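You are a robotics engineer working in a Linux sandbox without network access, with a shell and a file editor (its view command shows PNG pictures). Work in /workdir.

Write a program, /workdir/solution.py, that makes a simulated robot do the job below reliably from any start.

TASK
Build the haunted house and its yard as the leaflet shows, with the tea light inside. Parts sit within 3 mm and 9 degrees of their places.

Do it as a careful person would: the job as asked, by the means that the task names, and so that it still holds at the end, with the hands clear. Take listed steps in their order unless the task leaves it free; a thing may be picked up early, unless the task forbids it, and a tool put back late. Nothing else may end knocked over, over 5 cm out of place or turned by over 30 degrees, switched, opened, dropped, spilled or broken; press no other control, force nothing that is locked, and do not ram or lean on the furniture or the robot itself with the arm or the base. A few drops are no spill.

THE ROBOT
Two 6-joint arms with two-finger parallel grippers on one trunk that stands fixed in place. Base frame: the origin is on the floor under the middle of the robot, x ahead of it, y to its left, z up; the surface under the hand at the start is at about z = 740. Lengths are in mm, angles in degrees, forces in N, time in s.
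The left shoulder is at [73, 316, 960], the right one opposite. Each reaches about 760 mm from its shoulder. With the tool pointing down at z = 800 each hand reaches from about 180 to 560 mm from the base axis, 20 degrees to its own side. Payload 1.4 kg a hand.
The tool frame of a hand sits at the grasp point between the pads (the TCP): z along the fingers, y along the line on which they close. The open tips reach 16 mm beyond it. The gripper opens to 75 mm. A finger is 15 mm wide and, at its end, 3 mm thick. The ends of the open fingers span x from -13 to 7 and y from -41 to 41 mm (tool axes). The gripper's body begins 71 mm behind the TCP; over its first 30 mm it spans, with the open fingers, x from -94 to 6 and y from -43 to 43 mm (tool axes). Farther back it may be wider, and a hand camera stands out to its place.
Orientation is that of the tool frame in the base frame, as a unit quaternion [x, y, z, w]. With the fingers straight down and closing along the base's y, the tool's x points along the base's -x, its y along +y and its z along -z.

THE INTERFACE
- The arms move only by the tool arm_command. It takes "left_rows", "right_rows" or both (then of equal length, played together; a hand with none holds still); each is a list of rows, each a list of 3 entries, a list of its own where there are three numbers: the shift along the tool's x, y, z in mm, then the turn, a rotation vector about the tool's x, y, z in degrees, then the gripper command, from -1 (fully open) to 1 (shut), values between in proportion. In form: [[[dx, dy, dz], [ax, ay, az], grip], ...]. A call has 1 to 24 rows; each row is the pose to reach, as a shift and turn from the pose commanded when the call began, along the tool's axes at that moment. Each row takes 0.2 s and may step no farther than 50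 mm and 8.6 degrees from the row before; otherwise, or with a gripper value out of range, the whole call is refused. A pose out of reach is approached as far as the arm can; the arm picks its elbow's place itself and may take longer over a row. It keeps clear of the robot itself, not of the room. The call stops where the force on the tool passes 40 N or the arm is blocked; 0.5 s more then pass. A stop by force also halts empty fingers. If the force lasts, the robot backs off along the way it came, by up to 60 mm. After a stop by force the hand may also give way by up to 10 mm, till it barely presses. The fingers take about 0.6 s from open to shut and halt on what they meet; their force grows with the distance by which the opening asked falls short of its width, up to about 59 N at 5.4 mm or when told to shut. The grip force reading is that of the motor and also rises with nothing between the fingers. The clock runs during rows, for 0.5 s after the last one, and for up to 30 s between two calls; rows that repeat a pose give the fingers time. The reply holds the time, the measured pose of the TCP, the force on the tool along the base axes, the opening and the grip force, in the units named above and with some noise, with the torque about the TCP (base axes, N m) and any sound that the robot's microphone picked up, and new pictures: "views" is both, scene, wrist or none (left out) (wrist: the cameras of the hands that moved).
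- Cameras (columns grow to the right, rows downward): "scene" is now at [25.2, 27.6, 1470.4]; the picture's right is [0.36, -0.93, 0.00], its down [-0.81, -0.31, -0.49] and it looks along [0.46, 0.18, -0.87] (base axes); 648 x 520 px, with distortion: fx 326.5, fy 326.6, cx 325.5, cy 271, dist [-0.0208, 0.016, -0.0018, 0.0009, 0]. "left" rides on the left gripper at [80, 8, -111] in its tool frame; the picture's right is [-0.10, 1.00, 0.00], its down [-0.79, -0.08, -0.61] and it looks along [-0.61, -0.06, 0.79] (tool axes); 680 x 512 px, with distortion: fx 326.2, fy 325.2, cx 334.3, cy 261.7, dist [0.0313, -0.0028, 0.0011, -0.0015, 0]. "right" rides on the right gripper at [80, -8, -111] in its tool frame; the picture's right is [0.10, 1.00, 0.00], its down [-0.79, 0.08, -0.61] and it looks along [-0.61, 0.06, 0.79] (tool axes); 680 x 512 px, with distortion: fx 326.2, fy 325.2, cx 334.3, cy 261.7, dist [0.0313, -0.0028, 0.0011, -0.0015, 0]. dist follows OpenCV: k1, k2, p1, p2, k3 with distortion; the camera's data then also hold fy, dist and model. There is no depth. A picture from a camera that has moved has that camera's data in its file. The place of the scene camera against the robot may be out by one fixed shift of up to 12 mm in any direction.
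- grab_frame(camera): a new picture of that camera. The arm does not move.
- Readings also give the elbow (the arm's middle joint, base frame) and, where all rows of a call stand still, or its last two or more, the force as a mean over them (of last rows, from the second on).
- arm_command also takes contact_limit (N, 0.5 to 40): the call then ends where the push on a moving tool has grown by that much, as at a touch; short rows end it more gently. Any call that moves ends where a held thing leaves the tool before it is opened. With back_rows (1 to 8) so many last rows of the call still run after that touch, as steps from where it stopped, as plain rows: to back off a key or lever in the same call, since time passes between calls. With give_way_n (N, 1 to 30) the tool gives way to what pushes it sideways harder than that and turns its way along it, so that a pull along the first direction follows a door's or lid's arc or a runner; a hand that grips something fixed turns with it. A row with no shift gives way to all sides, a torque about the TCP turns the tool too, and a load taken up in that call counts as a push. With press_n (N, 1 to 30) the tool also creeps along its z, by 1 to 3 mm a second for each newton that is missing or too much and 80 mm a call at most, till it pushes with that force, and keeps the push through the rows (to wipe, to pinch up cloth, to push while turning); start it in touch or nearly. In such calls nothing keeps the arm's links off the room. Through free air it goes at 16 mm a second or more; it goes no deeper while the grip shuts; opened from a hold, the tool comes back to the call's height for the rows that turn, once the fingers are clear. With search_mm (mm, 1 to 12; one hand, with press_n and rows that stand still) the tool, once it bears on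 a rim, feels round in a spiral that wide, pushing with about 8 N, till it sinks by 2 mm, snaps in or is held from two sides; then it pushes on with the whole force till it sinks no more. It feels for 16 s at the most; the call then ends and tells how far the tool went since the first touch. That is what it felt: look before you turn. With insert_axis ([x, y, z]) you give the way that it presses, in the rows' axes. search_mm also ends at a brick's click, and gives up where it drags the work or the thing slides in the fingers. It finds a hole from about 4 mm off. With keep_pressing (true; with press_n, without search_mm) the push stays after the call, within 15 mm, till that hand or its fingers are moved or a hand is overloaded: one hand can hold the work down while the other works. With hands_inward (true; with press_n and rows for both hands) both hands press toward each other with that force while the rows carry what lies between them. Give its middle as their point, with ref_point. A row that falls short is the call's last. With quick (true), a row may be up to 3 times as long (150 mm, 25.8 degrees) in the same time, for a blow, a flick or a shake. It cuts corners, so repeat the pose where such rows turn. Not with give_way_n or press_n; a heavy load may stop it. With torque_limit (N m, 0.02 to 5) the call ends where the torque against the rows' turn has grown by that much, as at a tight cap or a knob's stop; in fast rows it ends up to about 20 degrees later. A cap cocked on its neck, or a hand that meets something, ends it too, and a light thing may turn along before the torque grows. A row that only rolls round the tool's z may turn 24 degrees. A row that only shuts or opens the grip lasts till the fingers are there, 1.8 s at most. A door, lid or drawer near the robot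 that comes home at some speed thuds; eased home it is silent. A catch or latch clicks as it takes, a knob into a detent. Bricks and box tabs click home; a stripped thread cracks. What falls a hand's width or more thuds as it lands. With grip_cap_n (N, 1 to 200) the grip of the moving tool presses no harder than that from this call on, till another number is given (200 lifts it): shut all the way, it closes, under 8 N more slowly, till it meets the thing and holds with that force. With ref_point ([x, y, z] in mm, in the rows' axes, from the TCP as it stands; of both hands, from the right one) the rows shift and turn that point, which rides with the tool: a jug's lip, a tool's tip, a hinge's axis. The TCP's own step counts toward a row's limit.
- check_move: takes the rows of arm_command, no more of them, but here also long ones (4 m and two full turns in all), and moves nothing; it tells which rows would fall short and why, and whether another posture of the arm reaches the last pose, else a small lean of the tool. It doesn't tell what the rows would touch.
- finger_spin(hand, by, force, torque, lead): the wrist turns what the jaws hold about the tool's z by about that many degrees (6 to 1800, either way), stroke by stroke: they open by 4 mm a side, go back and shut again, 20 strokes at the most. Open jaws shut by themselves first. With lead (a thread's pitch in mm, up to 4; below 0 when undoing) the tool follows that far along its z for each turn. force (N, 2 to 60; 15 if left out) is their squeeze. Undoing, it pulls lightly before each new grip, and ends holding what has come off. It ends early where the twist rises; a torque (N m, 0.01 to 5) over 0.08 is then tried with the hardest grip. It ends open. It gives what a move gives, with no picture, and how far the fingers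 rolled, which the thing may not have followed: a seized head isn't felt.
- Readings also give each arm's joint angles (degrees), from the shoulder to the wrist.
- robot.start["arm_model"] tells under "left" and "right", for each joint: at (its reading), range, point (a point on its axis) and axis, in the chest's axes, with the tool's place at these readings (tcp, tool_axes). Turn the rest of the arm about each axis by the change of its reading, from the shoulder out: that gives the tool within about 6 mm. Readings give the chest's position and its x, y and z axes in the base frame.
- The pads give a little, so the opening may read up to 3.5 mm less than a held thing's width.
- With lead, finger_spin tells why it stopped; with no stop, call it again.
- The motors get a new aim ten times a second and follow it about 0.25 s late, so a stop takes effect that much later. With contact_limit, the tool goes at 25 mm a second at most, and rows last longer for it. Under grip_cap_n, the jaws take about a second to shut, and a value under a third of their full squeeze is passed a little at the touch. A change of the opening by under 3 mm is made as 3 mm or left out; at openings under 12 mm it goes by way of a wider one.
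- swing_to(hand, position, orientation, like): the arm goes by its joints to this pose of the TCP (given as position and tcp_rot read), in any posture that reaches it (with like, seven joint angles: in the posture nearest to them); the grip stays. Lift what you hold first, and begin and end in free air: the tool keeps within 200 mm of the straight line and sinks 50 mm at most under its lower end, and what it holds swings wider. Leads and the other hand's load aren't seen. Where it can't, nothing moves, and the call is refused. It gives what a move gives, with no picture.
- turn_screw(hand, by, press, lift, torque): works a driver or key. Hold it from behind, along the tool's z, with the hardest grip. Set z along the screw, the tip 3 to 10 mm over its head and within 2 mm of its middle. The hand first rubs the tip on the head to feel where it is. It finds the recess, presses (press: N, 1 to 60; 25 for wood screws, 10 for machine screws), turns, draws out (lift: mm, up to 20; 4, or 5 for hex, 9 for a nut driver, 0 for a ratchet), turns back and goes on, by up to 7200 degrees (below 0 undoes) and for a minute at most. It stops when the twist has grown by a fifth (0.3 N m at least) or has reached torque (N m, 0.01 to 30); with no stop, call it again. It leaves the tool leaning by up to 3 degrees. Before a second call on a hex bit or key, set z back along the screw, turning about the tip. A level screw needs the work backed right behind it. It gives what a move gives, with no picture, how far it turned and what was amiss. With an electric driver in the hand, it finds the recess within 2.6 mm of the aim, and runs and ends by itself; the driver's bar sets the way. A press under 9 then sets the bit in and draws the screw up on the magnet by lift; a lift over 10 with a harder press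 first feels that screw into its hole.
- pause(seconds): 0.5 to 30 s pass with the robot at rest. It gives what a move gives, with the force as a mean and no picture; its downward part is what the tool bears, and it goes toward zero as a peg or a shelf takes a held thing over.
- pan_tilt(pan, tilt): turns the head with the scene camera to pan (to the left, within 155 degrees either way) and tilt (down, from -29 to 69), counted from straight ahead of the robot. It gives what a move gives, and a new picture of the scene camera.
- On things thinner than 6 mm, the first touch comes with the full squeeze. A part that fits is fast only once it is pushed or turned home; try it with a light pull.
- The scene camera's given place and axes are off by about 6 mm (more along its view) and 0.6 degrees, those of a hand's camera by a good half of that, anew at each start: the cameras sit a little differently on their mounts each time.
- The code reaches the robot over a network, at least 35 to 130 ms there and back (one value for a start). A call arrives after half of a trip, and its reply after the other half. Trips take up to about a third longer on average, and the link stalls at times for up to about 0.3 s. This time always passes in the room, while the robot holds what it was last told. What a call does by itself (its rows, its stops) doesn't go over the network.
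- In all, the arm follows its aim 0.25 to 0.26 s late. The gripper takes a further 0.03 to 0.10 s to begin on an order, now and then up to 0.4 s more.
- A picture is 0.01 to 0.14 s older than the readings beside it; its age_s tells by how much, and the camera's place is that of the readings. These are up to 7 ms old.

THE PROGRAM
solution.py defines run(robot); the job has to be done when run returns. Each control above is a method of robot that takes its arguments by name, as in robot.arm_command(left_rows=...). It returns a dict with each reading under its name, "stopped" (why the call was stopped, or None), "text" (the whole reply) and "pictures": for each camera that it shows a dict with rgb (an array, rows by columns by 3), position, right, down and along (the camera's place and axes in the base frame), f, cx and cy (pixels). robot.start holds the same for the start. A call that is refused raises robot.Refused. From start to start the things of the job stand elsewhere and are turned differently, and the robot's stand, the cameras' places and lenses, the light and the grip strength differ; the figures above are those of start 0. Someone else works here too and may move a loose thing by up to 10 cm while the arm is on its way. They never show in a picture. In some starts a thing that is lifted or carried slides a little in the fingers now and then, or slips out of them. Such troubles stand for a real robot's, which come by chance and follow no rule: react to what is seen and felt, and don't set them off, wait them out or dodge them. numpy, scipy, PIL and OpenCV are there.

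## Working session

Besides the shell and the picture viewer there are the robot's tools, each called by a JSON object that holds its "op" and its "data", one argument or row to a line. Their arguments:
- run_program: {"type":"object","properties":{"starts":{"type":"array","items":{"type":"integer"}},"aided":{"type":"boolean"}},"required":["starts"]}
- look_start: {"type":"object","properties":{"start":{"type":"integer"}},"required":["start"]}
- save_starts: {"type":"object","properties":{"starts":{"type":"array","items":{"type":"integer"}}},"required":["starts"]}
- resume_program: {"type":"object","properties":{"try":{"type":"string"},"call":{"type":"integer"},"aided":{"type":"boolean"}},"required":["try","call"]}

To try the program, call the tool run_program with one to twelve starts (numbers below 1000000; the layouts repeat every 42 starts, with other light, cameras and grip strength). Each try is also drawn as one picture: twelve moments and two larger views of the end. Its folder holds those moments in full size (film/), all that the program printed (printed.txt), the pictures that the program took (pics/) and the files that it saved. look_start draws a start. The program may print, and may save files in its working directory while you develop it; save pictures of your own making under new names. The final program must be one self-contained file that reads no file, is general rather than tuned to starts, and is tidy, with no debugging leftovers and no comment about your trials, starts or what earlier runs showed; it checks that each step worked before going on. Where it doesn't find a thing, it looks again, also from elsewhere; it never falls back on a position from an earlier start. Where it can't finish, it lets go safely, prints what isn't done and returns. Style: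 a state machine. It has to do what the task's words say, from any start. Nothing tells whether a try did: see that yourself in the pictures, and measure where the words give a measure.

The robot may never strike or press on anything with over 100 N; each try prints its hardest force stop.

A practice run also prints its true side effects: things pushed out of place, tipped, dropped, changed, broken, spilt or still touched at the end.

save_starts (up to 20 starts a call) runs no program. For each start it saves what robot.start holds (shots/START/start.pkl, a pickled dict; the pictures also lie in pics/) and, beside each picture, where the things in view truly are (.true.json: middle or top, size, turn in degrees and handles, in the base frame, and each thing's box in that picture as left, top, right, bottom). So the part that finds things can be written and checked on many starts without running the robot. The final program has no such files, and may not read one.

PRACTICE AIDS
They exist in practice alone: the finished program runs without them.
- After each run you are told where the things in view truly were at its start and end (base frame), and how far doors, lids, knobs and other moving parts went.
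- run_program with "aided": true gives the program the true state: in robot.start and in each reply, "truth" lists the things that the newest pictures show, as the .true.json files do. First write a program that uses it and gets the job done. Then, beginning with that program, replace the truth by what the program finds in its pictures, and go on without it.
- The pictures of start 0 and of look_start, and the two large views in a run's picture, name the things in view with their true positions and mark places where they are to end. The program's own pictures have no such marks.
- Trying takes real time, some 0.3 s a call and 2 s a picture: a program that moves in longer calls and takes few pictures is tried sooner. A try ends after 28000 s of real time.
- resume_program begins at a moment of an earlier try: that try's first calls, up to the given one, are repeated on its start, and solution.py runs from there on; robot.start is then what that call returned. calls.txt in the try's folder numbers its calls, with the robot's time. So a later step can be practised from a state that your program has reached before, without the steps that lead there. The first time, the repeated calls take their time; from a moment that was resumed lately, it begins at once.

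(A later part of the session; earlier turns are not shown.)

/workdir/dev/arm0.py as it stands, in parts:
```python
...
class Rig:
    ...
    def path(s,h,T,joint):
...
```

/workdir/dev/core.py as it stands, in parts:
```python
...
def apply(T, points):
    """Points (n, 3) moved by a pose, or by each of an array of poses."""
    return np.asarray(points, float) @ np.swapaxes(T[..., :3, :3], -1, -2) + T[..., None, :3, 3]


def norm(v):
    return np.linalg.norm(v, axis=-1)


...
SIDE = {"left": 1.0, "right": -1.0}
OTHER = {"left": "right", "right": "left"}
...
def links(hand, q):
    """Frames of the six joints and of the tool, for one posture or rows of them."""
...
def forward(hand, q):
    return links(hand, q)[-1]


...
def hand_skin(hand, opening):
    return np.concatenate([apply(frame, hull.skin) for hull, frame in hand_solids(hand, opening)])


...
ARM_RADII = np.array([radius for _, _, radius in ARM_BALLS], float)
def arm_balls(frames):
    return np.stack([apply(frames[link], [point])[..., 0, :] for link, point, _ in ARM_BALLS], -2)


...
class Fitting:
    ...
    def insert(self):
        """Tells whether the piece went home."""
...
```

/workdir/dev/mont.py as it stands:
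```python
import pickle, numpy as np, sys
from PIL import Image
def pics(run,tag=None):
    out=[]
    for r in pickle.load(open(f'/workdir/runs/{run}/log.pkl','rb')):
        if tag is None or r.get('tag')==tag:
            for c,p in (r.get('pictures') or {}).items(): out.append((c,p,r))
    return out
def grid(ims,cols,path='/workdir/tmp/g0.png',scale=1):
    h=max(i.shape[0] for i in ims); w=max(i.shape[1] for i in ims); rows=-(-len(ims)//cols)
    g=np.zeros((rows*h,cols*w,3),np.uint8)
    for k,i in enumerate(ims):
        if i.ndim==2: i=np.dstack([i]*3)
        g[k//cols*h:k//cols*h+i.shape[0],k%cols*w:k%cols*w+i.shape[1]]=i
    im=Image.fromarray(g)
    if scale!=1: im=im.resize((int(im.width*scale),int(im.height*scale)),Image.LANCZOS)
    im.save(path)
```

View /workdir/runs/024_start194/film.png

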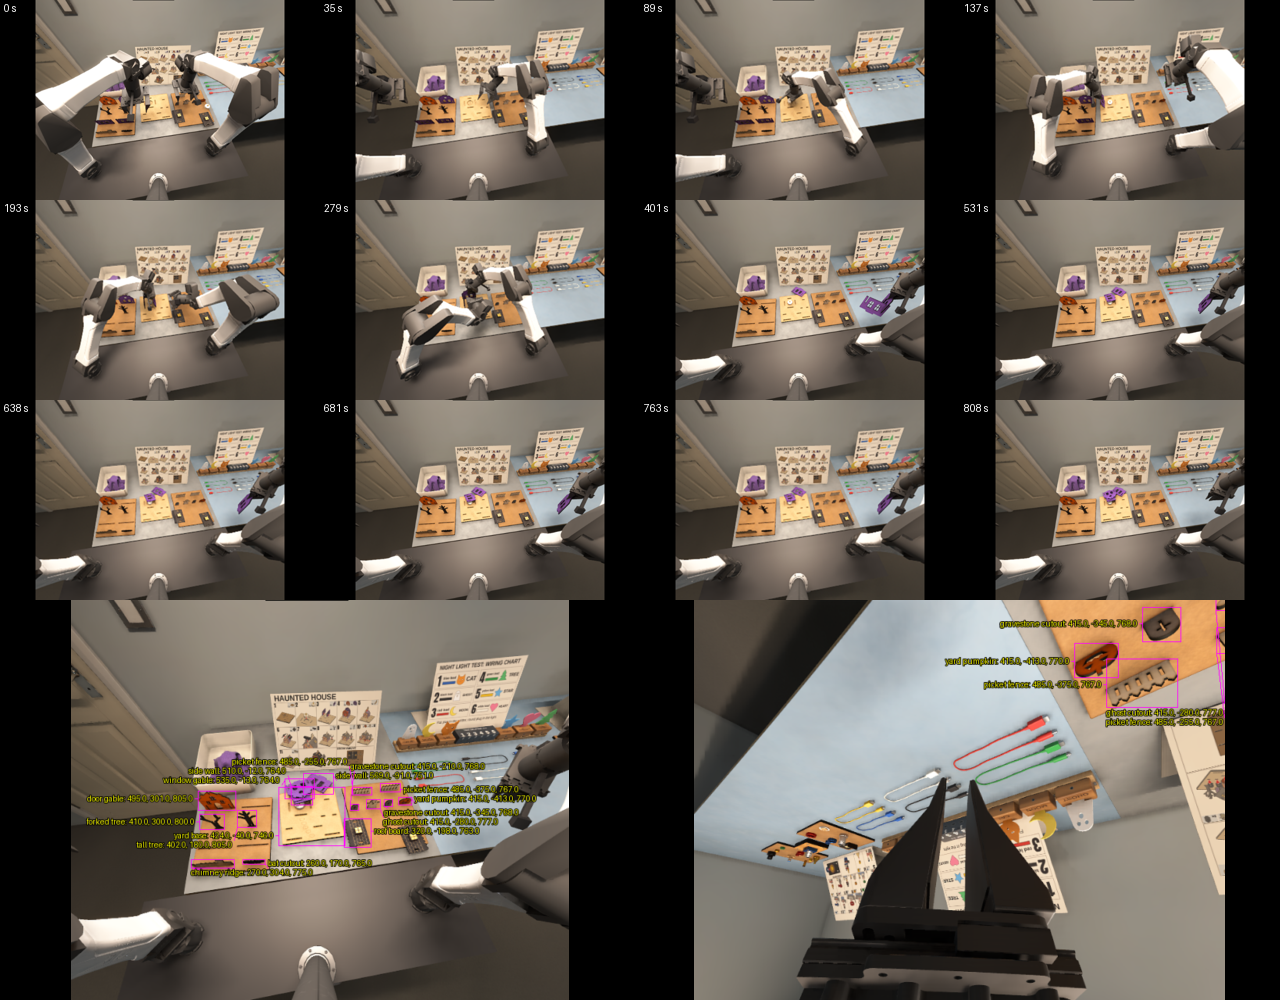

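```bash
cd /workdir/dev; ./lg 024_start194 119 176 -m -f -l -F | cut -c1-200
```

```text
213#119 r base: ok sh 0.82 am 365 su 0 d [-0.1 -0.2 0.0 -0.0 0.0 0.0]
213#119 r right wall: ok sh 0.74 am 213 su 0 d [0.3 0.7 -0.2 -0.3 0.2 0.3]
213#119 offset right wall [1.0 0.5]
213#119 r right wall: ok sh 0.74 am 212 su 2 d [0.2 0.4 -0.0 -0.3 0.1 0.2]
213#119 PLAN window gable cpu 60
213#119 hop window gable right grasp 55 cost 1.6 to place
213#119 PICK window gable cpu 60
217#120 l travel<parkx13 lag [-3.0 1.6 0.0] w 12.9 F [0.3 0.1 2.2]
220#121 r travel<gox9 lag [0.6 1.4 -3.7] w 21.3 F [-4.6 -2.7 -1.6]
220#122 r fingers: NO sh 0.23 am 22 su 0 d [0.0 0.0 -0.0 0.0 0.0 -0.0]
220#122 r left rack: ok sh 0.77 am 827 su 11 d [1.0 1.4 0.2 0.1 0.0 0.0]
220#122 r window gable: ok sh 0.75 am 257 su 1 d [0.0 -0.1 -0.2 -0.3 -0.0 -0.1]
222#123 r slide<take_holdx8 lag [-1.6 1.1 -2.9] w 21.3 F [-13.4 -9.1 1.3]
222#124 r left rack: ok sh 0.76 am 54 su 2 d [0.5 0.6 -0.2 0.0 -0.0 -0.1]
222#124 r window gable: ok sh 0.76 am 39 su 0 d [0.0 0.1 0.0 -0.0 -0.0 -0.0]
224#125 r jaws<take_holdx2 lag [-0.8 -0.0 -3.4] w 3.0 F [-3.2 -1.9 0.8]
226#126 r slide<risex5 lag [1.2 2.1 9.9] w 3.0 F [-0.8 -0.9 -1.5]
226#127 drawn window gable True shortfall 4.5
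226#127 CARRY window gable cpu 62
230#128 r travel<gox14 lag [-3.0 1.0 0.6] w 3.0 F [3.5 2.1 0.8]
230#128 FIT window gable cpu 62
236#129 l travel<post_watcherx22 lag [0.4 0.7 -3.0] w 12.9 F [-0.8 0.6 1.6]
236#130 l base: ok sh 0.86 am 758 su 2 d [-1.6 0.3 -0.5 -0.1 0.0 0.1]
236#130 l left wall: ok sh 0.81 am 269 su 0 d [0.1 -0.1 -0.1 -0.0 0.0 -0.0]
236#130 l right wall: ok sh 0.87 am 235 su 2 d [0.1 -0.3 0.1 -0.4 0.0 0.1]
236#130 l window gable: ok sh 0.68 am 218 su 1 d [-1.3 0.3 -0.0 0.1 0.0 0.2]
236#131 r base: ok sh 0.70 am 359 su 1 d [0.6 -0.1 -0.2 -0.1 0.0 0.0]
236#131 r left wall: ok sh 0.76 am 187 su 0 d [0.1 -0.1 0.0 0.0 -0.1 0.0]
236#131 r right wall: ok sh 0.57 am 105 su 0 d [-0.0 0.0 -0.0 -0.0 0.0 -0.0]
236#131 r window gable: ok sh 0.80 am 236 su 1 d [0.1 0.2 -0.1 0.2 -0.0 -0.2]
239#132 r slide<hoverx2 lag [-1.1 1.6 -5.6] w 3.0 F [0.5 1.0 -0.1] state [2.4 0.7 75.0 0.1 -0.3 -0.2]
240#133 r slide<settlex2 lag [0.4 2.1 -0.2] w 3.0 F [-1.8 -0.2 -0.6] state [2.1 0.1 72.0 -0.2 -0.4 -0.3]
241#134 r slide<settlex2 lag [0.5 2.3 5.3] w 3.0 F [10.4 2.3 -0.9] state [2.1 0.1 72.0 0.0 -0.4 -0.0]
242#135 r slide<settlex2 lag [0.9 2.0 5.1] w 3.0 F [7.5 1.0 0.3] state [0.4 0.6 74.1 0.2 -0.0 -0.3]
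243#136 r slide<lowerx3 lag [0.1 1.3 -3.7] w 3.0 F [-0.5 0.6 0.5] state [1.0 -1.5 64.2 -0.0 -0.3 0.0]
244#137 r slide<lowerx3 lag [-0.2 0.7 -3.4] w 3.0 F [0.7 -0.3 0.5] state [1.3 -1.6 54.0 -0.4 -0.5 -0.1]
246#138 r slide<lowerx3 lag [-0.5 0.5 -2.3] w 3.0 F [0.6 0.4 1.5] state [1.6 -0.5 42.7 -0.3 -0.4 -0.1]
247#139 r slide<lowerx3 lag [-1.7 0.0 -2.9] w 3.0 F [1.3 0.3 1.2] state [0.9 -0.1 31.9 -0.4 -0.3 -0.2]
248#140 r slide<lowerx3 lag [-1.6 0.3 -3.8] w 3.0 F [0.3 0.3 1.0] state [0.7 0.2 22.1 -0.0 -0.4 0.0]
249#141 r slide<lowerx3 lag [-1.6 0.4 -3.7] w 3.0 F [2.9 0.3 2.3] state [1.3 0.0 12.3 -0.2 -0.2 -0.3]
250#142 r slide<lowerx3 lag [-1.1 0.5 -13.3] w 3.0 F [3.8 0.2 4.1] state [-1.2 -1.4 12.1 -0.2 0.4 0.0]
251#143 r slide<hoverx2 lag [2.1 0.2 5.8] w 3.0 F [-5.4 -1.7 1.0] state [-0.3 -0.7 13.8 -0.1 0.2 -0.0]
251#144 l base: ok sh 0.78 am 598 su 2 d [0.5 -0.4 0.0 0.0 0.1 0.3]
251#144 l left wall: ok sh 0.76 am 202 su 2 d [-0.2 -0.0 -0.0 0.1 -0.1 -0.0]
251#144 l right wall: ok sh 0.86 am 186 su 1 d [-0.0 -0.1 0.0 0.0 -0.0 -0.0]
251#144 l window gable: ok sh 0.57 am 118 su 34 d [1.1 -3.9 -3.1 -0.7 -0.2 0.0]
251#145 r base: NO sh 0.07 am 42 su 1 d [0.1 0.4 -0.3 0.1 -0.0 0.0]
251#145 r left wall: NO sh 0.06 am 6 su 1 d [0.4 -0.0 -0.2 -0.0 -0.0 -0.0]
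251#145 r right wall: NO sh 0.08 am 33 su 1 d [0.4 -0.0 -0.2 0.0 -0.1 0.0]
251#145 r window gable: ok sh 0.70 am 113 su 0 d [-0.0 -0.0 0.0 -0.0 -0.0 -0.0]
254#146 r slide<hoverx2 lag [3.6 1.8 7.3] w 3.0 F [-2.9 0.3 -1.0] state [1.5 -2.2 12.7 -0.5 -0.1 0.1]
255#147 r slide<settlex2 lag [2.1 1.2 4.5] w 3.0 F [10.8 3.5 -1.7] state [1.0 -1.5 14.0 -0.5 0.0 -0.3]
256#148 r slide<settlex2 lag [2.6 1.4 4.1] w 3.0 F [-3.6 -0.3 -0.7] state [1.3 -1.2 13.4 -0.4 -0.2 -0.2]
257#149 r slide<settlex2 lag [2.9 2.4 4.4] w 3.0 F [5.3 1.7 -1.6] state [1.2 -0.2 16.0 -0.1 -0.2 0.1]
258#150 r slide<lowerx3 lag [-2.2 2.5 -7.1] w 3.0 F [-4.9 -1.6 2.9] state [0.7 -0.8 9.8 -0.3 -0.1 -0.2]
260#151 r slide<lowerx3 lag [-0.7 0.0 -13.6] w 3.0 F [0.4 -1.1 4.2] state [0.0 -1.0 9.9 -0.3 0.0 -0.1]
261#152 r slide<hoverx2 lag [2.7 0.3 5.9] w 3.0 F [4.2 1.3 -1.0] state [0.9 -0.9 11.6 -0.3 -0.1 -0.3]
261#153 l base: ok sh 0.88 am 652 su 0 d [-0.2 0.1 -0.0 0.0 0.0 -0.1]
261#153 l left wall: ok sh 0.81 am 205 su 2 d [0.1 -0.2 -0.0 0.0 -0.0 -0.2]
261#153 l right wall: ok sh 0.94 am 199 su 0 d [0.1 0.0 0.0 0.0 -0.0 -0.0]
261#153 l window gable: ok sh 0.58 am 105 su 20 d [0.2 -2.0 -1.7 -0.3 -0.1 0.1]
261#154 r base: NO sh 0.06 am 35 su 4 d [-0.1 0.7 -0.5 0.1 -0.0 -0.0]
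261#154 r left wall: NO sh 0.06 am 7 su 2 d [0.4 -0.0 -0.3 -0.0 -0.1 -0.0]
261#154 r right wall: NO sh 0.08 am 31 su 5 d [0.8 0.1 -0.5 -0.0 -0.1 0.0]
261#154 r window gable: ok sh 0.79 am 122 su 0 d [0.0 -0.0 -0.0 -0.0 0.0 -0.0]
264#155 r slide<hoverx2 lag [3.0 1.7 6.9] w 3.0 F [1.2 0.4 -2.5] state [1.0 -2.2 10.2 -0.5 -0.3 -0.1]
264#156 r slide<settlex2 lag [3.1 1.0 6.5] w 3.0 F [3.6 0.9 -0.8] state [0.6 -2.0 10.2 -0.4 -0.1 -0.0]
265#157 r slide<settlex2 lag [3.9 1.0 7.6] w 3.0 F [0.8 0.0 -1.5] state [0.7 -1.9 10.3 -0.2 -0.2 -0.0]
266#158 r slide<settlex2 lag [1.7 0.7 2.1] w 3.0 F [-2.8 -0.8 -0.2] state [0.7 -2.1 10.2 -0.3 -0.2 0.1]
268#159 r slide<lowerx3 lag [0.2 -0.4 -12.3] w 3.0 F [-1.4 -1.1 4.1] state [0.1 -2.0 8.9 -0.4 0.0 -0.1]
271#160 r follow<wigglex13 lag [-3.8 -5.2 -7.9] w 3.0 F [-0.6 1.7 -1.4] state [1.5 -1.7 2.4 -0.4 -0.4 0.6]
272#161 r slide<lowerx2 lag [0.7 -1.0 -7.4] w 3.0 F [6.1 0.5 -0.4] state [-0.4 -1.6 2.9 -0.4 0.1 -0.3]
275#162 r follow<wigglex13 lag [-4.7 -5.1 -13.7] w 3.0 F [-8.5 -1.7 2.2] state [0.7 -1.5 1.8 -0.3 -0.2 0.2]
276#163 r slide<lowerx2 lag [-0.4 -0.9 -9.0] w 3.0 F [-1.0 0.6 2.4] state [0.4 -1.1 2.2 -0.5 0.1 -0.1]
279#164 r follow<wigglex13 lag [-5.2 -4.9 -14.7] w 3.0 F [-11.3 -1.2 1.5] state [0.7 -1.1 2.2 -0.4 -0.0 0.5]
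280#165 r slide<lowerx2 lag [-0.8 0.3 -7.5] w 3.0 F [-4.6 -0.8 5.1] state [-0.2 -0.8 2.8 -0.3 0.3 -0.0]
280#165 INSERT window gable right lap manner 0 FAIL 44s
281#166 r slide<back_outx2 lag [1.9 0.4 2.0] w 3.0 F [-9.4 -2.6 -0.1] state [-0.8 -1.3 2.7 -0.2 0.3 0.0]
285#167 r slide<risex15 lag [1.7 2.2 9.4] w 3.0 F [-4.3 -0.4 -2.4] state [2.2 -1.8 78.9 -0.5 0.1 -0.1]
285#167 drawn window gable True shortfall 4.1
286#168 r slide<back_outx2 lag [0.9 1.3 2.7] w 3.0 F [3.2 0.4 -3.0] state [3.2 -0.4 81.3 -0.4 -0.4 -0.3]
286#169 l base: NO sh 0.32 am 286 su 0 d [0.2 -0.5 0.0 0.0 -0.0 0.0]
286#169 l left wall: NO sh 0.08 am 26 su 8 d [-2.6 -0.9 -0.0 0.0 0.0 0.9]
286#169 l right wall: NO sh 0.11 am 28 su 2 d [-1.1 -1.1 -0.0 0.0 -0.0 -0.2]
286#169 l window gable: ok sh 0.56 am 177 su 11 d [0.7 -0.4 -3.7 -0.1 -0.5 0.0]
286#170 r base: NO sh 0.11 am 59 su 7 d [2.3 -1.7 -0.4 0.0 -0.1 0.3]
286#170 r left wall: NO sh 0.11 am 29 su 10 d [4.1 -1.0 -0.1 -0.0 -0.1 -0.9]
286#170 r right wall: NO sh 0.25 am 50 su 18 d [0.5 -3.0 0.2 -0.1 -0.1 1.2]
286#170 r window gable: ok sh 0.62 am 187 su 1 d [-0.1 0.0 -0.1 -0.0 0.0 0.0]
291#171 l travel<post_watcherx4 lag [0.8 1.2 1.9] w 12.9 F [1.1 -0.5 -1.0]
291#172 l base: NO sh 0.30 am 291 su 1 d [0.1 -1.1 -0.1 -0.0 0.0 -0.0]
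291#172 l left wall: NO sh 0.08 am 27 su 6 d [-0.0 -3.4 0.2 -0.2 -0.1 -0.2]
291#172 l right wall: NO sh 0.17 am 52 su 10 d [0.8 -4.2 1.6 -0.4 -0.2 -0.4]
291#172 l window gable: ok sh 0.52 am 193 su 0 d [-0.1 -0.0 0.0 0.0 0.0 0.1]
291#173 r base: NO sh 0.14 am 75 su 8 d [2.5 -1.4 -0.1 -0.0 -0.0 -0.4]
291#173 r left wall: NO sh 0.14 am 35 su 20 d [-4.7 -2.1 -0.2 -0.1 0.0 1.1]
291#173 r right wall: NO sh 0.24 am 48 su 22 d [0.9 -3.6 -0.0 -0.1 -0.1 1.1]
291#173 r window gable: ok sh 0.62 am 186 su 0 d [0.0 0.0 -0.1 0.0 0.0 -0.0]
296#174 l travel<post_watcherx9 lag [0.0 -1.9 -0.9] w 12.9 F [-0.1 2.5 1.0]
296#175 l base: NO sh 0.44 am 280 su 4 d [0.7 -1.7 0.4 0.1 -0.1 -0.1]
296#175 l left wall: ok sh 0.54 am 140 su 27 d [0.1 -6.6 0.3 -0.4 -0.1 0.0]
296#175 l right wall: NO sh 0.22 am 17 su 2 d [1.1 -0.1 0.9 -0.0 -0.1 0.0]
296#175 l window gable: ok sh 0.58 am 165 su 6 d [-1.6 -0.2 -0.2 -0.0 0.2 0.2]
296#176 r base: NO sh 0.12 am 62 su 2 d [-0.1 -1.4 0.1 -0.1 0.0 -0.0]
296#176 r left wall: NO sh 0.08 am 18 su 1 d [-1.0 -0.1 -0.0 -0.0 0.0 0.0]
296#176 r right wall: NO sh 0.11 am 21 su 0 d [-0.0 -0.0 -0.0 -0.0 -0.0 0.0]
296#176 r window gable: ok sh 0.62 am 186 su 3 d [-0.2 0.0 -0.0 -0.0 0.0 0.0]
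296#176 PRINT fit: the base is not where it was
296#176 RECOVER window gable cpu 78
296#176 SURVEY window gable cpu 78
```

```bash
cd /workdir/dev; cat show.py; python3 show.py 024_start194 144 145 153 169
```

```text
"""show.py RUN_DIR_PREFIX n[:x,y,w] ... : the program's pictures with the fitted edges"""
import sys,cv2,glob,pickle,re,numpy as np
from mont import grid
run=sorted(glob.glob(f'/workdir/runs/{sys.argv[1]}'))[-1]
calls=[l.split() for l in open(run+'/calls.txt')]
pics=sorted(glob.glob(run+'/pics/*.png'))
ims=[]
for a in sys.argv[2:]:
    if '=' in a: continue
    n,*crop=a.split(':'); n=int(n)
    try: cam,marks=pickle.load(open(f'{run}/fit_{n:04d}.pkl','rb'))
    except FileNotFoundError: marks=[]
    f=[p for p in pics if not p.split('/')[-1].startswith('000')][[int(c[0]) for c in calls if c[-1] in('grab_frame','pan_tilt')].index(n)]
    im=cv2.imread(f)[...,::-1]
    if crop and crop[0]=='a' or (crop and crop[0][0].isalpha()):
        P=np.concatenate([m[0] for m in marks if crop[0]=='a' or crop[0] in m[2]]); c=(P.min(0)+P.max(0))/2; w=int(max(np.ptp(P[:,0]),np.ptp(P[:,1])*4/3)*1.3+70); x,y=int(c[0]-w/2),int(c[1]-w*3/8)
    elif crop: x,y,w=map(int,crop[0].split(','))
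    else: x,y,w=0,0,680
    k=720/w; im=cv2.warpAffine(im,np.array([[k,0,-x*k+(k-1)/2],[0,k,-y*k+(k-1)/2]]),(720,540),flags=cv2.INTER_CUBIC)
    if 'plain=1' not in sys.argv:
      for px,ok,label in marks:
        for u,v in ((px-(x,y))*k+(k-1)/2).round().astype(int):
            if 0<=u<719 and 0<=v<539: im[v:v+2-(k<1.5),u:u+2-(k<1.5)]=(0,255,0) if ok else (255,0,0)
    cv2.putText(im,str(n),(5,20),0,0.7,(255,255,0),2); ims.append(im)
grid(ims,2 if 1<len(ims)<5 else min(3,len(ims)),scale=1 if len(ims)<5 else 0.72)
```

View /workdir/tmp/g0.png

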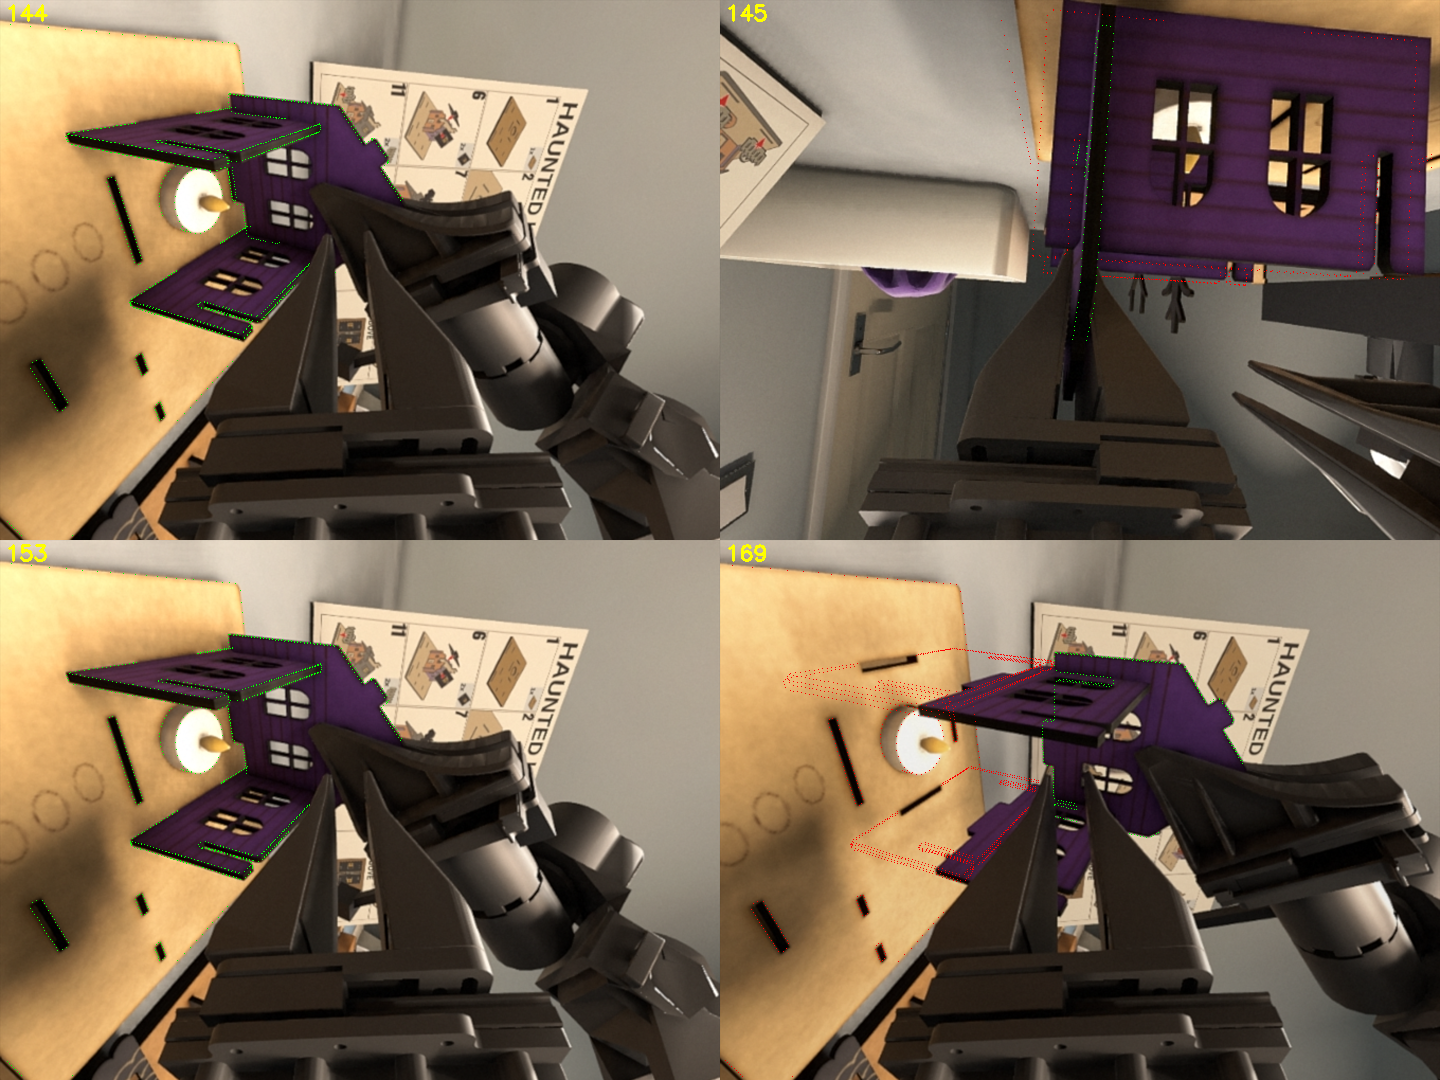

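```bash
cd /workdir/dev; grep -n -E "hop |INSERT|PRINT|drawn" ../runs/024_start191/log.txt | sed -n '20,48p' | cut -c1-160; ./lg 024_start191 310 350 -m -l | cut -c1-200
```

```text
698: 313.6 #194     drawn right wall True shortfall -0.6
761: 331.7 #214   INSERT right wall left slot manner 1 FAIL 17s
763: 333.9 #215     drawn right wall True shortfall -1.0
816: 348.7 #231   INSERT right wall left slot manner 1 FAIL 14s
818: 351.6 #232     drawn right wall True shortfall -0.8
820: 352.5 #233 PRINT fit: the right wall does not go in
877: 372.4 #252   INSERT right wall left slot manner -1 FAIL 16s
879: 374.4 #253     drawn right wall True shortfall -0.9
933: 390.9 #272   INSERT right wall left slot manner -1 FAIL 16s
935: 393.0 #273     drawn right wall True shortfall -0.6
989: 409.5 #290   INSERT right wall left slot manner -1 OK 16s
1002: 414.7 #294   hop window gable left grasp 15 cost 0.0 to place
1023: 427.3 #303     drawn window gable True shortfall 0.7
1063: 456.0 #321   INSERT window gable left lap manner 0 OK 11s
1076: 461.0 #325   hop door gable left grasp 15 cost 0.0 to place
1097: 475.5 #333     drawn door gable True shortfall 0.6
1132: 517.0 #354 PRINT fit: the left arm fell short: row 1 (row 1: the arm would meet the other arm; short by 3.0 mm and 1.0 degrees)
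1139: 533.8 #359 PRINT recover: the left arm fell short: row 13 (row 13: the arm would meet the other arm; short by 3.0 mm and 0.0 degrees)
1143: 540.1 #361 PRINT recover: the left arm fell short: row 12 (row 12: the arm would meet the other arm; short by 4.0 mm and 0.0 degrees)
1207: 573.9 #374 PRINT fit: the base is not where it was
1265: 601.9 #381 PRINT survey: the left arm fell short: row 10 (row 10: joint 4 at its end (1 is at the shoulder); short by 11.0 mm and 2.0 degrees)
1330: 622.0 #387 PRINT survey: the left arm fell short: row 10 (row 10: joint 4 at its end (1 is at the shoulder); short by 28.0 mm and 6.0 degrees)
1394: 644.1 #393 PRINT survey: the left arm fell short: row 10 (row 10: joint 4 at its end (1 is at the shoulder); short by 30.0 mm and 6.0 degrees)
1455: 668.6 #399 PRINT survey: the left arm fell short: row 10 (row 10: joint 4 at its end (1 is at the shoulder); short by 27.0 mm and 6.0 degrees)
1544: 694.0 #411 PRINT fit: the base is not where it was
1598: 727.9 #418 PRINT survey: the left arm fell short: row 10 (row 10: joint 4 at its end (1 is at the shoulder); short by 20.0 mm and 4.0 degrees)
1657: 753.7 #424 PRINT survey: the left arm fell short: row 10 (row 10: joint 4 at its end (1 is at the shoulder); short by 19.0 mm and 4.0 degrees)
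1716: 780.0 #430 PRINT survey: the left arm fell short: row 10 (row 10: joint 4 at its end (1 is at the shoulder); short by 29.0 mm and 6.0 degrees)
1775: 805.5 #436 PRINT survey: the left arm fell short: row 10 (row 10: joint 4 at its end (1 is at the shoulder); short by 19.0 mm and 4.0 degrees)
447#311 l slide<hoverx2 lag [-0.1 -0.5 -0.7] w 3.4 state [0.2 0.2 73.6 0.2 0.1 -0.3]
448#312 l slide<lowerx3 lag [-0.5 -0.0 -2.2] w 3.4 state [0.9 0.8 63.5 0.4 -0.3 0.2]
449#313 l slide<lowerx3 lag [0.3 -1.4 -0.8] w 3.4 state [1.7 0.8 55.2 0.2 -0.2 -0.1]
450#314 l slide<lowerx3 lag [-0.9 -1.5 -3.1] w 3.4 state [2.7 0.4 46.1 0.3 -0.4 0.1]
451#315 l slide<lowerx3 lag [-0.5 -0.5 -2.2] w 3.4 state [1.8 0.8 36.1 0.3 -0.4 0.1]
452#316 l slide<lowerx3 lag [-0.8 -0.1 -2.7] w 3.4 state [1.5 0.5 26.6 0.3 -0.4 0.1]
454#317 l slide<lowerx3 lag [-0.4 0.4 -2.2] w 3.4 state [0.9 1.0 16.6 0.3 -0.2 0.1]
455#318 l slide<lowerx3 lag [-0.0 0.8 -2.4] w 3.4 state [0.8 1.3 6.8 0.4 -0.3 0.1]
456#319 l slide<lowerx3 lag [-0.9 0.4 -5.1] w 3.4 state [0.9 1.0 -0.1 0.4 -0.3 -0.0]
456#321 GLANCE press_home window gable aim [0.0 -0.0] read [1.4 1.4 -70.1] seen [0.9 0.8 -69.8] state [0.9 0.8 0.2 0.2 -0.1 -0.5]
456#321 INSERT window gable left lap manner 0 OK 11s
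458#322 l relax<let_gox2 lag [-0.4 -0.5 -0.4] w 3.4 state [1.7 1.6 0.3 0.4 -0.3 -0.0]
459#323 l jaws<let_gox2 lag [0.1 -0.2 -0.1] w 13.3 state [1.7 1.5 -0.0 0.4 -0.3 -0.1]
461#324 l slide<withdrawx8 lag [0.4 -1.2 3.3] w 13.3
461#324 CHECK window gable cpu 120
461#325 offset window gable [0.6 0.2]
461#325 PLAN door gable cpu 120
461#325 hop door gable left grasp 15 cost 0.0 to place
461#325 PICK door gable cpu 120
468#327 l travel<gox26 lag [1.3 2.0 -0.8] w 21.4
468#328 l fingers: NO sh 0.22 am 20 su 0 d [-0.0 0.0 -0.0 -0.0 -0.0 0.0]
471#329 l slide<take_holdx7 lag [-0.0 0.2 -4.4] w 21.4
473#331 l slide<settlex2 lag [0.7 -1.1 0.0] w 21.4
474#332 l jaws<take_holdx2 lag [-0.0 -0.3 -0.6] w 3.1
476#333 l slide<risex5 lag [0.0 -1.0 4.5] w 3.1
476#333 drawn door gable True shortfall 0.6
476#333 CARRY door gable cpu 122
482#335 r travel<parkx25 lag [1.0 -1.6 2.2] w 35.0
489#337 l travel<gox29 lag [-1.3 -0.6 2.2] w 3.1
489#337 FIT door gable cpu 123
499#339 r travel<post_watcherx25 lag [-1.1 -0.4 -2.7] w 35.0
501#342 l slide<hoverx2 lag [-0.5 -0.1 1.7] w 3.1 state [-0.5 0.4 74.1 0.2 0.1 0.0]
502#343 l slide<lowerx3 lag [-0.3 0.6 -3.7] w 3.1 state [-0.3 0.8 65.6 0.2 -0.1 0.2]
503#344 l slide<lowerx3 lag [-0.3 -0.3 -1.8] w 3.1 state [-0.0 0.5 57.2 0.3 0.1 -0.2]
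504#345 l slide<lowerx3 lag [-1.0 -0.2 -2.8] w 3.1 state [0.8 0.5 47.5 0.3 -0.1 0.1]
506#346 l slide<lowerx3 lag [-1.2 -0.3 -3.5] w 3.1 state [0.6 0.7 38.4 0.3 -0.1 0.1]
507#347 l slide<lowerx3 lag [0.3 0.8 -3.9] w 3.1 state [0.7 0.8 29.7 0.3 -0.1 0.1]
508#348 l slide<lowerx3 lag [0.2 0.5 -3.0] w 3.1 state [0.4 1.6 20.1 0.3 -0.1 0.1]
509#349 l slide<lowerx3 lag [0.4 0.9 -2.8] w 3.1 state [0.1 1.6 10.3 0.3 -0.1 -0.2]
511#350 l slide<lowerx3 lag [-0.1 0.4 -10.3] w 3.1 state [0.2 1.0 7.9 0.1 0.1 0.2]
```

```bash
cd /workdir/dev; ./lg 024_start191 350 376 -m -l | cut -c1-200; cat > /tmp/q.py <<'EOF'
import sys; sys.path.insert(0,'/workdir/dev')
from load import *
import pickle,glob
for f in sorted(glob.glob('/workdir/runs/02[0-4]*/calls.pkl')):
    L=pickle.load(open(f,'rb'))
    for n,k,kw,r in L:
        s=[r[key] for key in r if 'reach' in key]
        if s and 'joint 4' not in str(s):
            h='left' if 'left_rows' in kw else 'right'
            out=f"{f.split('/')[-2]} {n} {h} {str(s)[:90]}"
            if 'other arm' in str(s):
                q={a:np.delete(r[a+'_joint angles'],2) for a in SIDE}
                b={a:arm_balls(links(a,q[a])) for a in SIDE}
                D=norm(b['left'][:,None]-b['right'])-ARM_RADII[:,None]-ARM_RADII
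                i,j=np.unravel_index(D.argmin(),D.shape)
                T={a:forward(a,q[a]) for a in SIDE}
                sk={a:apply(T[a],hand_skin(a,20)) for a in SIDE}
                hh=norm(sk['left'][:,None]-sk['right']).min()
                hb={a:(norm(sk[a][:,None]-b[OTHER[a]])-ARM_RADII).min() for a in SIDE}
                out+=f" balls {D.min():.0f} ({i},{j}) hands {hh:.0f} hand-arm {hb} \n   {q} elbows {r['left_elbow']} {r['right_elbow']}"
            print(out)
EOF
python3 /tmp/q.py | cut -c1-260
```

```text
511#350 l slide<lowerx3 lag [-0.1 0.4 -10.3] w 3.1 state [0.2 1.0 7.9 0.1 0.1 0.2]
514#351 l follow<wigglex13 lag [-1.7 1.3 -6.7] w 3.1 state [0.7 1.5 7.8 0.3 -0.1 0.5]
515#352 l slide<lowerx3 lag [1.4 1.6 -12.4] w 3.1 state [0.3 1.5 7.6 0.4 -0.0 0.1]
516#353 l follow<wigglex13 lag [0.0 0.0 0.0] w 3.1 state [1.8 2.9 7.8 0.7 -0.4 0.3]
517#354 l slide<lowerx3 lag [0.0 0.0 0.0] w 3.1 state [1.8 2.9 7.7 0.7 -0.4 0.3]
517#354 PRINT fit: the left arm fell short: row 1 (row 1: the arm would meet the other arm; short by 3.0 mm and 1.0 degrees)
517#354 RECOVER door gable cpu 128
520#355 l slide<risex14 lag [4.3 -3.9 10.8] w 3.1
524#356 l slide<risex13 lag [5.8 -5.4 -3.6] w 3.1
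529#357 l draw_out<_x24 lag [3.6 -4.7 10.7] w 3.1
531#358 l slide<risex5 lag [4.0 -3.9 11.2] w 3.1
534#359 l slide<risex13 lag [0.0 0.0 0.0] w 3.1
534#359 PRINT recover: the left arm fell short: row 13 (row 13: the arm would meet the other arm; short by 3.0 mm and 0.0 degrees)
534#359 RECOVER door gable cpu 128
537#360 l slide<risex14 lag [1.8 -2.3 13.4] w 3.1
540#361 l slide<risex12 lag [0.0 0.0 0.0] w 3.1
540#361 PRINT recover: the left arm fell short: row 12 (row 12: the arm would meet the other arm; short by 4.0 mm and 0.0 degrees)
540#361 RECOVER door gable cpu 128
550#363 l travel<parkx37 lag [2.6 -3.4 2.7] w 3.1
554#364 r travel<parkx20 lag [1.0 0.1 1.1] w 35.0
554#364 CARRY door gable cpu 129
560#365 l travel<gox24 lag [3.1 -3.6 -0.7] w 3.1
560#365 FIT door gable cpu 129
565#366 r travel<post_watcherx15 lag [-1.6 1.5 0.7] w 35.0
565#367 r base: NO sh 0.26 am 181 su 1 d [-0.3 -1.1 0.0 -0.1 0.0 0.2]
565#367 r left wall: NO sh 0.16 am 36 su 1 d [1.0 -0.6 0.2 -0.0 -0.1 -0.2]
565#367 r right wall: NO sh 0.15 am 22 su 0 d [0.2 -0.1 -0.0 -0.0 -0.0 0.0]
565#368 l base: NO sh 0.30 am 201 su 12 d [2.1 -3.1 -0.0 -0.1 -0.1 0.8]
565#368 l left wall: NO sh 0.28 am 30 su 8 d [4.0 -1.8 -0.1 -0.1 -0.1 -0.4]
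565#368 l right wall: NO sh 0.07 am 10 su 0 d [0.6 0.7 -0.0 0.0 -0.0 0.0]
569#369 r travel<post_watcherx4 lag [-3.2 0.8 1.9] w 35.0
569#370 r base: NO sh 0.33 am 283 su 2 d [0.0 -1.3 -0.2 -0.1 0.0 0.5]
569#370 r left wall: NO sh 0.13 am 28 su 13 d [-5.5 2.4 -0.5 0.1 0.3 0.7]
569#370 r right wall: NO sh 0.12 am 20 su 0 d [0.2 -0.6 0.4 -0.1 0.0 0.0]
569#371 l base: NO sh 0.30 am 202 su 9 d [0.9 -3.0 -0.1 -0.1 -0.0 0.8]
569#371 l left wall: NO sh 0.30 am 32 su 8 d [3.8 -0.5 0.0 0.0 -0.1 -0.4]
569#371 l right wall: NO sh 0.07 am 9 su 2 d [0.9 1.7 -0.0 0.1 -0.0 0.0]
574#372 r travel<post_watcherx6 lag [1.7 -0.9 0.9] w 35.0
574#373 r base: NO sh 0.35 am 288 su 3 d [-0.6 -1.3 -0.1 0.1 0.0 0.5]
574#373 r left wall: NO sh 0.21 am 53 su 1 d [1.2 -0.6 0.0 -0.0 -0.0 -0.1]
574#373 r right wall: NO sh 0.12 am 17 su 0 d [-0.9 0.1 0.1 -0.0 0.1 -0.0]
574#374 l base: NO sh 0.31 am 207 su 8 d [0.8 -2.8 -0.1 -0.1 -0.0 0.7]
574#374 l left wall: NO sh 0.22 am 24 su 3 d [2.4 -0.4 -0.0 0.0 -0.1 -0.2]
574#374 l right wall: NO sh 0.06 am 8 su 2 d [1.6 0.0 0.0 -0.0 -0.1 0.0]
574#374 PRINT fit: the base is not where it was
574#374 RECOVER door gable cpu 138
574#374 SURVEY door gable cpu 138
580#375 l travel<parkx20 lag [-0.0 -1.6 4.8] w 3.1
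584#376 r travel<parkx15 lag [-1.0 -0.4 2.9] w 35.0
021_start10 61 left ['row 1 (row 1: the arm would meet the other arm; short by 6.0 mm and 0.0 degrees)'] balls 100 (13,14) hands 66 hand-arm {'left': np.float64(154.60217146537212), 'right': np.float64(6.438647100540422)} 
   {'left': array([  31.8,   60. ,   74.6,   34.6,  123.1, -101.6]), 'right': array([ 19.3,  55.4,  54.9,  45.9,  43. , -99.1])} elbows [271.0, 169.0, 1092.0] [283.9, -221.1, 1110.1]
021_start16 55 right ['row 16 (row 16: the arm would meet the other arm; short by 9.0 mm and 1.0 degrees)'] balls 93 (6,14) hands 174 hand-arm {'left': np.float64(280.5128847591155), 'right': np.float64(30.639699317747855)} 
   {'left': array([16.5, 54.4, 69.1, 47.9, 85.1, 94.5]), 'right': array([ 60.1,  12. ,  97.5,  -9.3, 133. , -35.1])} elbows [285.0, 233.0, 1113.9] [96.8, -234.8, 1217.9]
021_start16 56 right ['row 1 (row 1: the arm would meet the other arm; short by 25.0 mm and 6.0 degrees)'] balls 93 (6,14) hands 173 hand-arm {'left': np.float64(280.3323807012088), 'right': np.float64(29.176347315255583)} 
   {'left': array([16.5, 54.4, 69.1, 47.9, 85.1, 94.5]), 'right': array([ 60.3,  12.1,  97.6,  -9.3, 133.1, -34.8])} elbows [285.0, 233.0, 1113.9] [96.8, -234.8, 1217.9]
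022_start126 501 left ["row 3 (row 3: the arm would meet the robot's body; short by 8.0 mm and 8.0 degrees)"]
022_start131 135 right ['row 10 (row 10: the arm would meet the other arm; short by 30.0 mm and 5.0 degrees)'] balls 79 (6,13) hands 108 hand-arm {'left': np.float64(249.18870331545025), 'right': np.float64(37.632472344049035)} 
   {'left': array([ 37.8,  42.7,  73.1,  67.4,  88.3, -49.7]), 'right': array([ 77.8,  -6.8, 108.8,  29.5, 138.5,  13.9])} elbows [216.9, 178.0, 1154.1] [57.9, -311.1, 1221.9]
022_start136 645 left ["row 16 (row 16: the arm would meet the robot's body; short by 11.0 mm and 5.0 degrees)"]
022_start137 375 left ['row 18 (row 18: the arm would meet the other arm; short by 33.0 mm and 4.0 degrees)'] balls 36 (13,6) hands 92 hand-arm {'left': np.float64(51.35440460397831), 'right': np.float64(196.32813557975368)} 
   {'left': array([ 58. ,  13.5, 102.2,  36. , 128. , 105.1]), 'right': array([24.9, 60.7, 62.5, 56.2, 69.2, 96.3])} elbows [102.8, 231.1, 1217.0] [287.1, -195.1, 1088.8]
022_start140 564 right ["row 11 (row 11: the arm would meet the robot's body; short by 20.0 mm and 3.0 degrees)"]
022_start140 565 right ["row 18 (row 18: the arm would meet the robot's body; short by 22.0 mm and 0.0 degrees)"]
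024_start191 353 left ['row 3 (row 3: the arm would meet the other arm; short by 6.0 mm and 2.0 degrees)'] balls 28 (5,13) hands 26 hand-arm {'left': np.float64(137.0473896392081), 'right': np.float64(52.810620298307384)} 
   {'left': array([ 56.9,  35.8,  84.7,  56.2,  89. , -29.9]), 'right': array([ 83.2,  13.2, 103.2,  68.2, 131.5,   4.5])} elbows [155.0, 154.0, 1174.0] [69.1, -219.8, 1217.0]
024_start191 354 left ['row 1 (row 1: the arm would meet the other arm; short by 3.0 mm and 1.0 degrees)'] balls 28 (5,13) hands 26 hand-arm {'left': np.float64(137.35048873278416), 'right': np.float64(52.667731258253994)} 
   {'left': array([ 56.9,  35.9,  84.7,  56.2,  89. , -29.9]), 'right': array([ 83.2,  13.2, 103.2,  68.2, 131.5,   4.5])} elbows [155.0, 154.0, 1174.0] [69.1, -219.8, 1217.0]
024_start191 359 left ['row 13 (row 13: the arm would meet the other arm; short by 3.0 mm and 0.0 degrees)'] balls 27 (5,13) hands 24 hand-arm {'left': np.float64(136.35220860896058), 'right': np.float64(52.028366536998405)} 
   {'left': array([ 56.9,  36.3,  84.2,  58.4,  88.9, -29.4]), 'right': array([ 83.2,  13.2, 103.3,  68.2, 131.4,   4.5])} elbows [156.1, 152.0, 1173.0] [69.8, -220.0, 1216.9]
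024_start191 361 left ['row 12 (row 12: the arm would meet the other arm; short by 4.0 mm and 0.0 degrees)'] balls 28 (5,13) hands 25 hand-arm {'left': np.float64(136.56341245048858), 'right': np.float64(52.444510165610325)} 
   {'left': array([ 56.7,  36.2,  84.4,  58.6,  88.9, -29.2]), 'right': array([ 83.2,  13.2, 103.3,  68.2, 131.4,   4.5])} elbows [157.0, 153.0, 1172.9] [69.8, -220.0, 1216.9]
024_start194 184 left ['row 22 (row 22: the arm would meet the other arm; short by 7.0 mm and 1.0 degrees)'] balls 32 (13,6) hands 48 hand-arm {'left': np.float64(35.96737684940206), 'right': np.float64(189.72933712612198)} 
   {'left': array([ 60.5,  16.8,  97.1,   5.1, 150.1, -30.6]), 'right': array([ 21.9,  47.7,  62.6,  47.3,  43.4, -56.7])} elbows [106.9, 215.9, 1213.0] [259.9, -220.1, 1137.9]
024_start194 185 left ['row 7 (row 7: the arm would meet the other arm; short by 32.0 mm and 5.0 degrees)'] balls 35 (13,6) hands 52 hand-arm {'left': np.float64(45.61432195166037), 'right': np.float64(189.54471867590445)} 
   {'left': array([ 61.7,  17.5, 102.7,  -6.6, 154.8, -41.7]), 'right': array([ 21.9,  47.7,  62.6,  47.3,  43.4, -56.7])} elbows [107.0, 212.2, 1211.9] [259.9, -220.1, 1137.9]
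024_start194 186 left ['row 1 (row 1: the arm would meet the other arm; short by 16.0 mm and 0.0 degrees)'] balls 34 (13,6) hands 52 hand-arm {'left': np.float64(45.3339418578974), 'right': np.float64(190.23648483956927)} 
   {'left': array([ 61.8,  17.6, 102.7,  -6.5, 154.8, -41.6]), 'right': array([ 21.9,  47.8,  62.6,  47.3,  43.4, -56.7])} elbows [107.0, 212.2, 1211.9] [260.1, -219.9, 1137.1]
024_start194 187 left ['row 1 (row 1: the arm would meet the other arm; short by 28.0 mm and 4.0 degrees)'] balls 35 (13,6) hands 52 hand-arm {'left': np.float64(45.637493197893335), 'right': np.float64(189.8838335709514)} 
   {'left': array([ 61.7,  17.5, 102.7,  -6.4, 154.8, -41.6]), 'right': array([ 21.9,  47.8,  62.6,  47.3,  43.4, -56.7])} elbows [107.0, 212.2, 1211.9] [260.1, -219.9, 1137.1]
024_start208 35 left ['row 16 (row 16: the arm would meet the other arm; short by 20.0 mm and 3.0 degrees)'] balls 102 (13,6) hands 102 hand-arm {'left': np.float64(41.94869935405812), 'right': np.float64(212.9061181371407)} 
   {'left': array([ 53.9,  -6.6, 121.5,   2.1, 108. ,  -4.3]), 'right': array([ 31.6,  55.2,  71.2,  36.2,  73.7, 106.6])} elbows [53.9, 309.0, 1222.1] [262.2, -176.1, 1111.0]
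```

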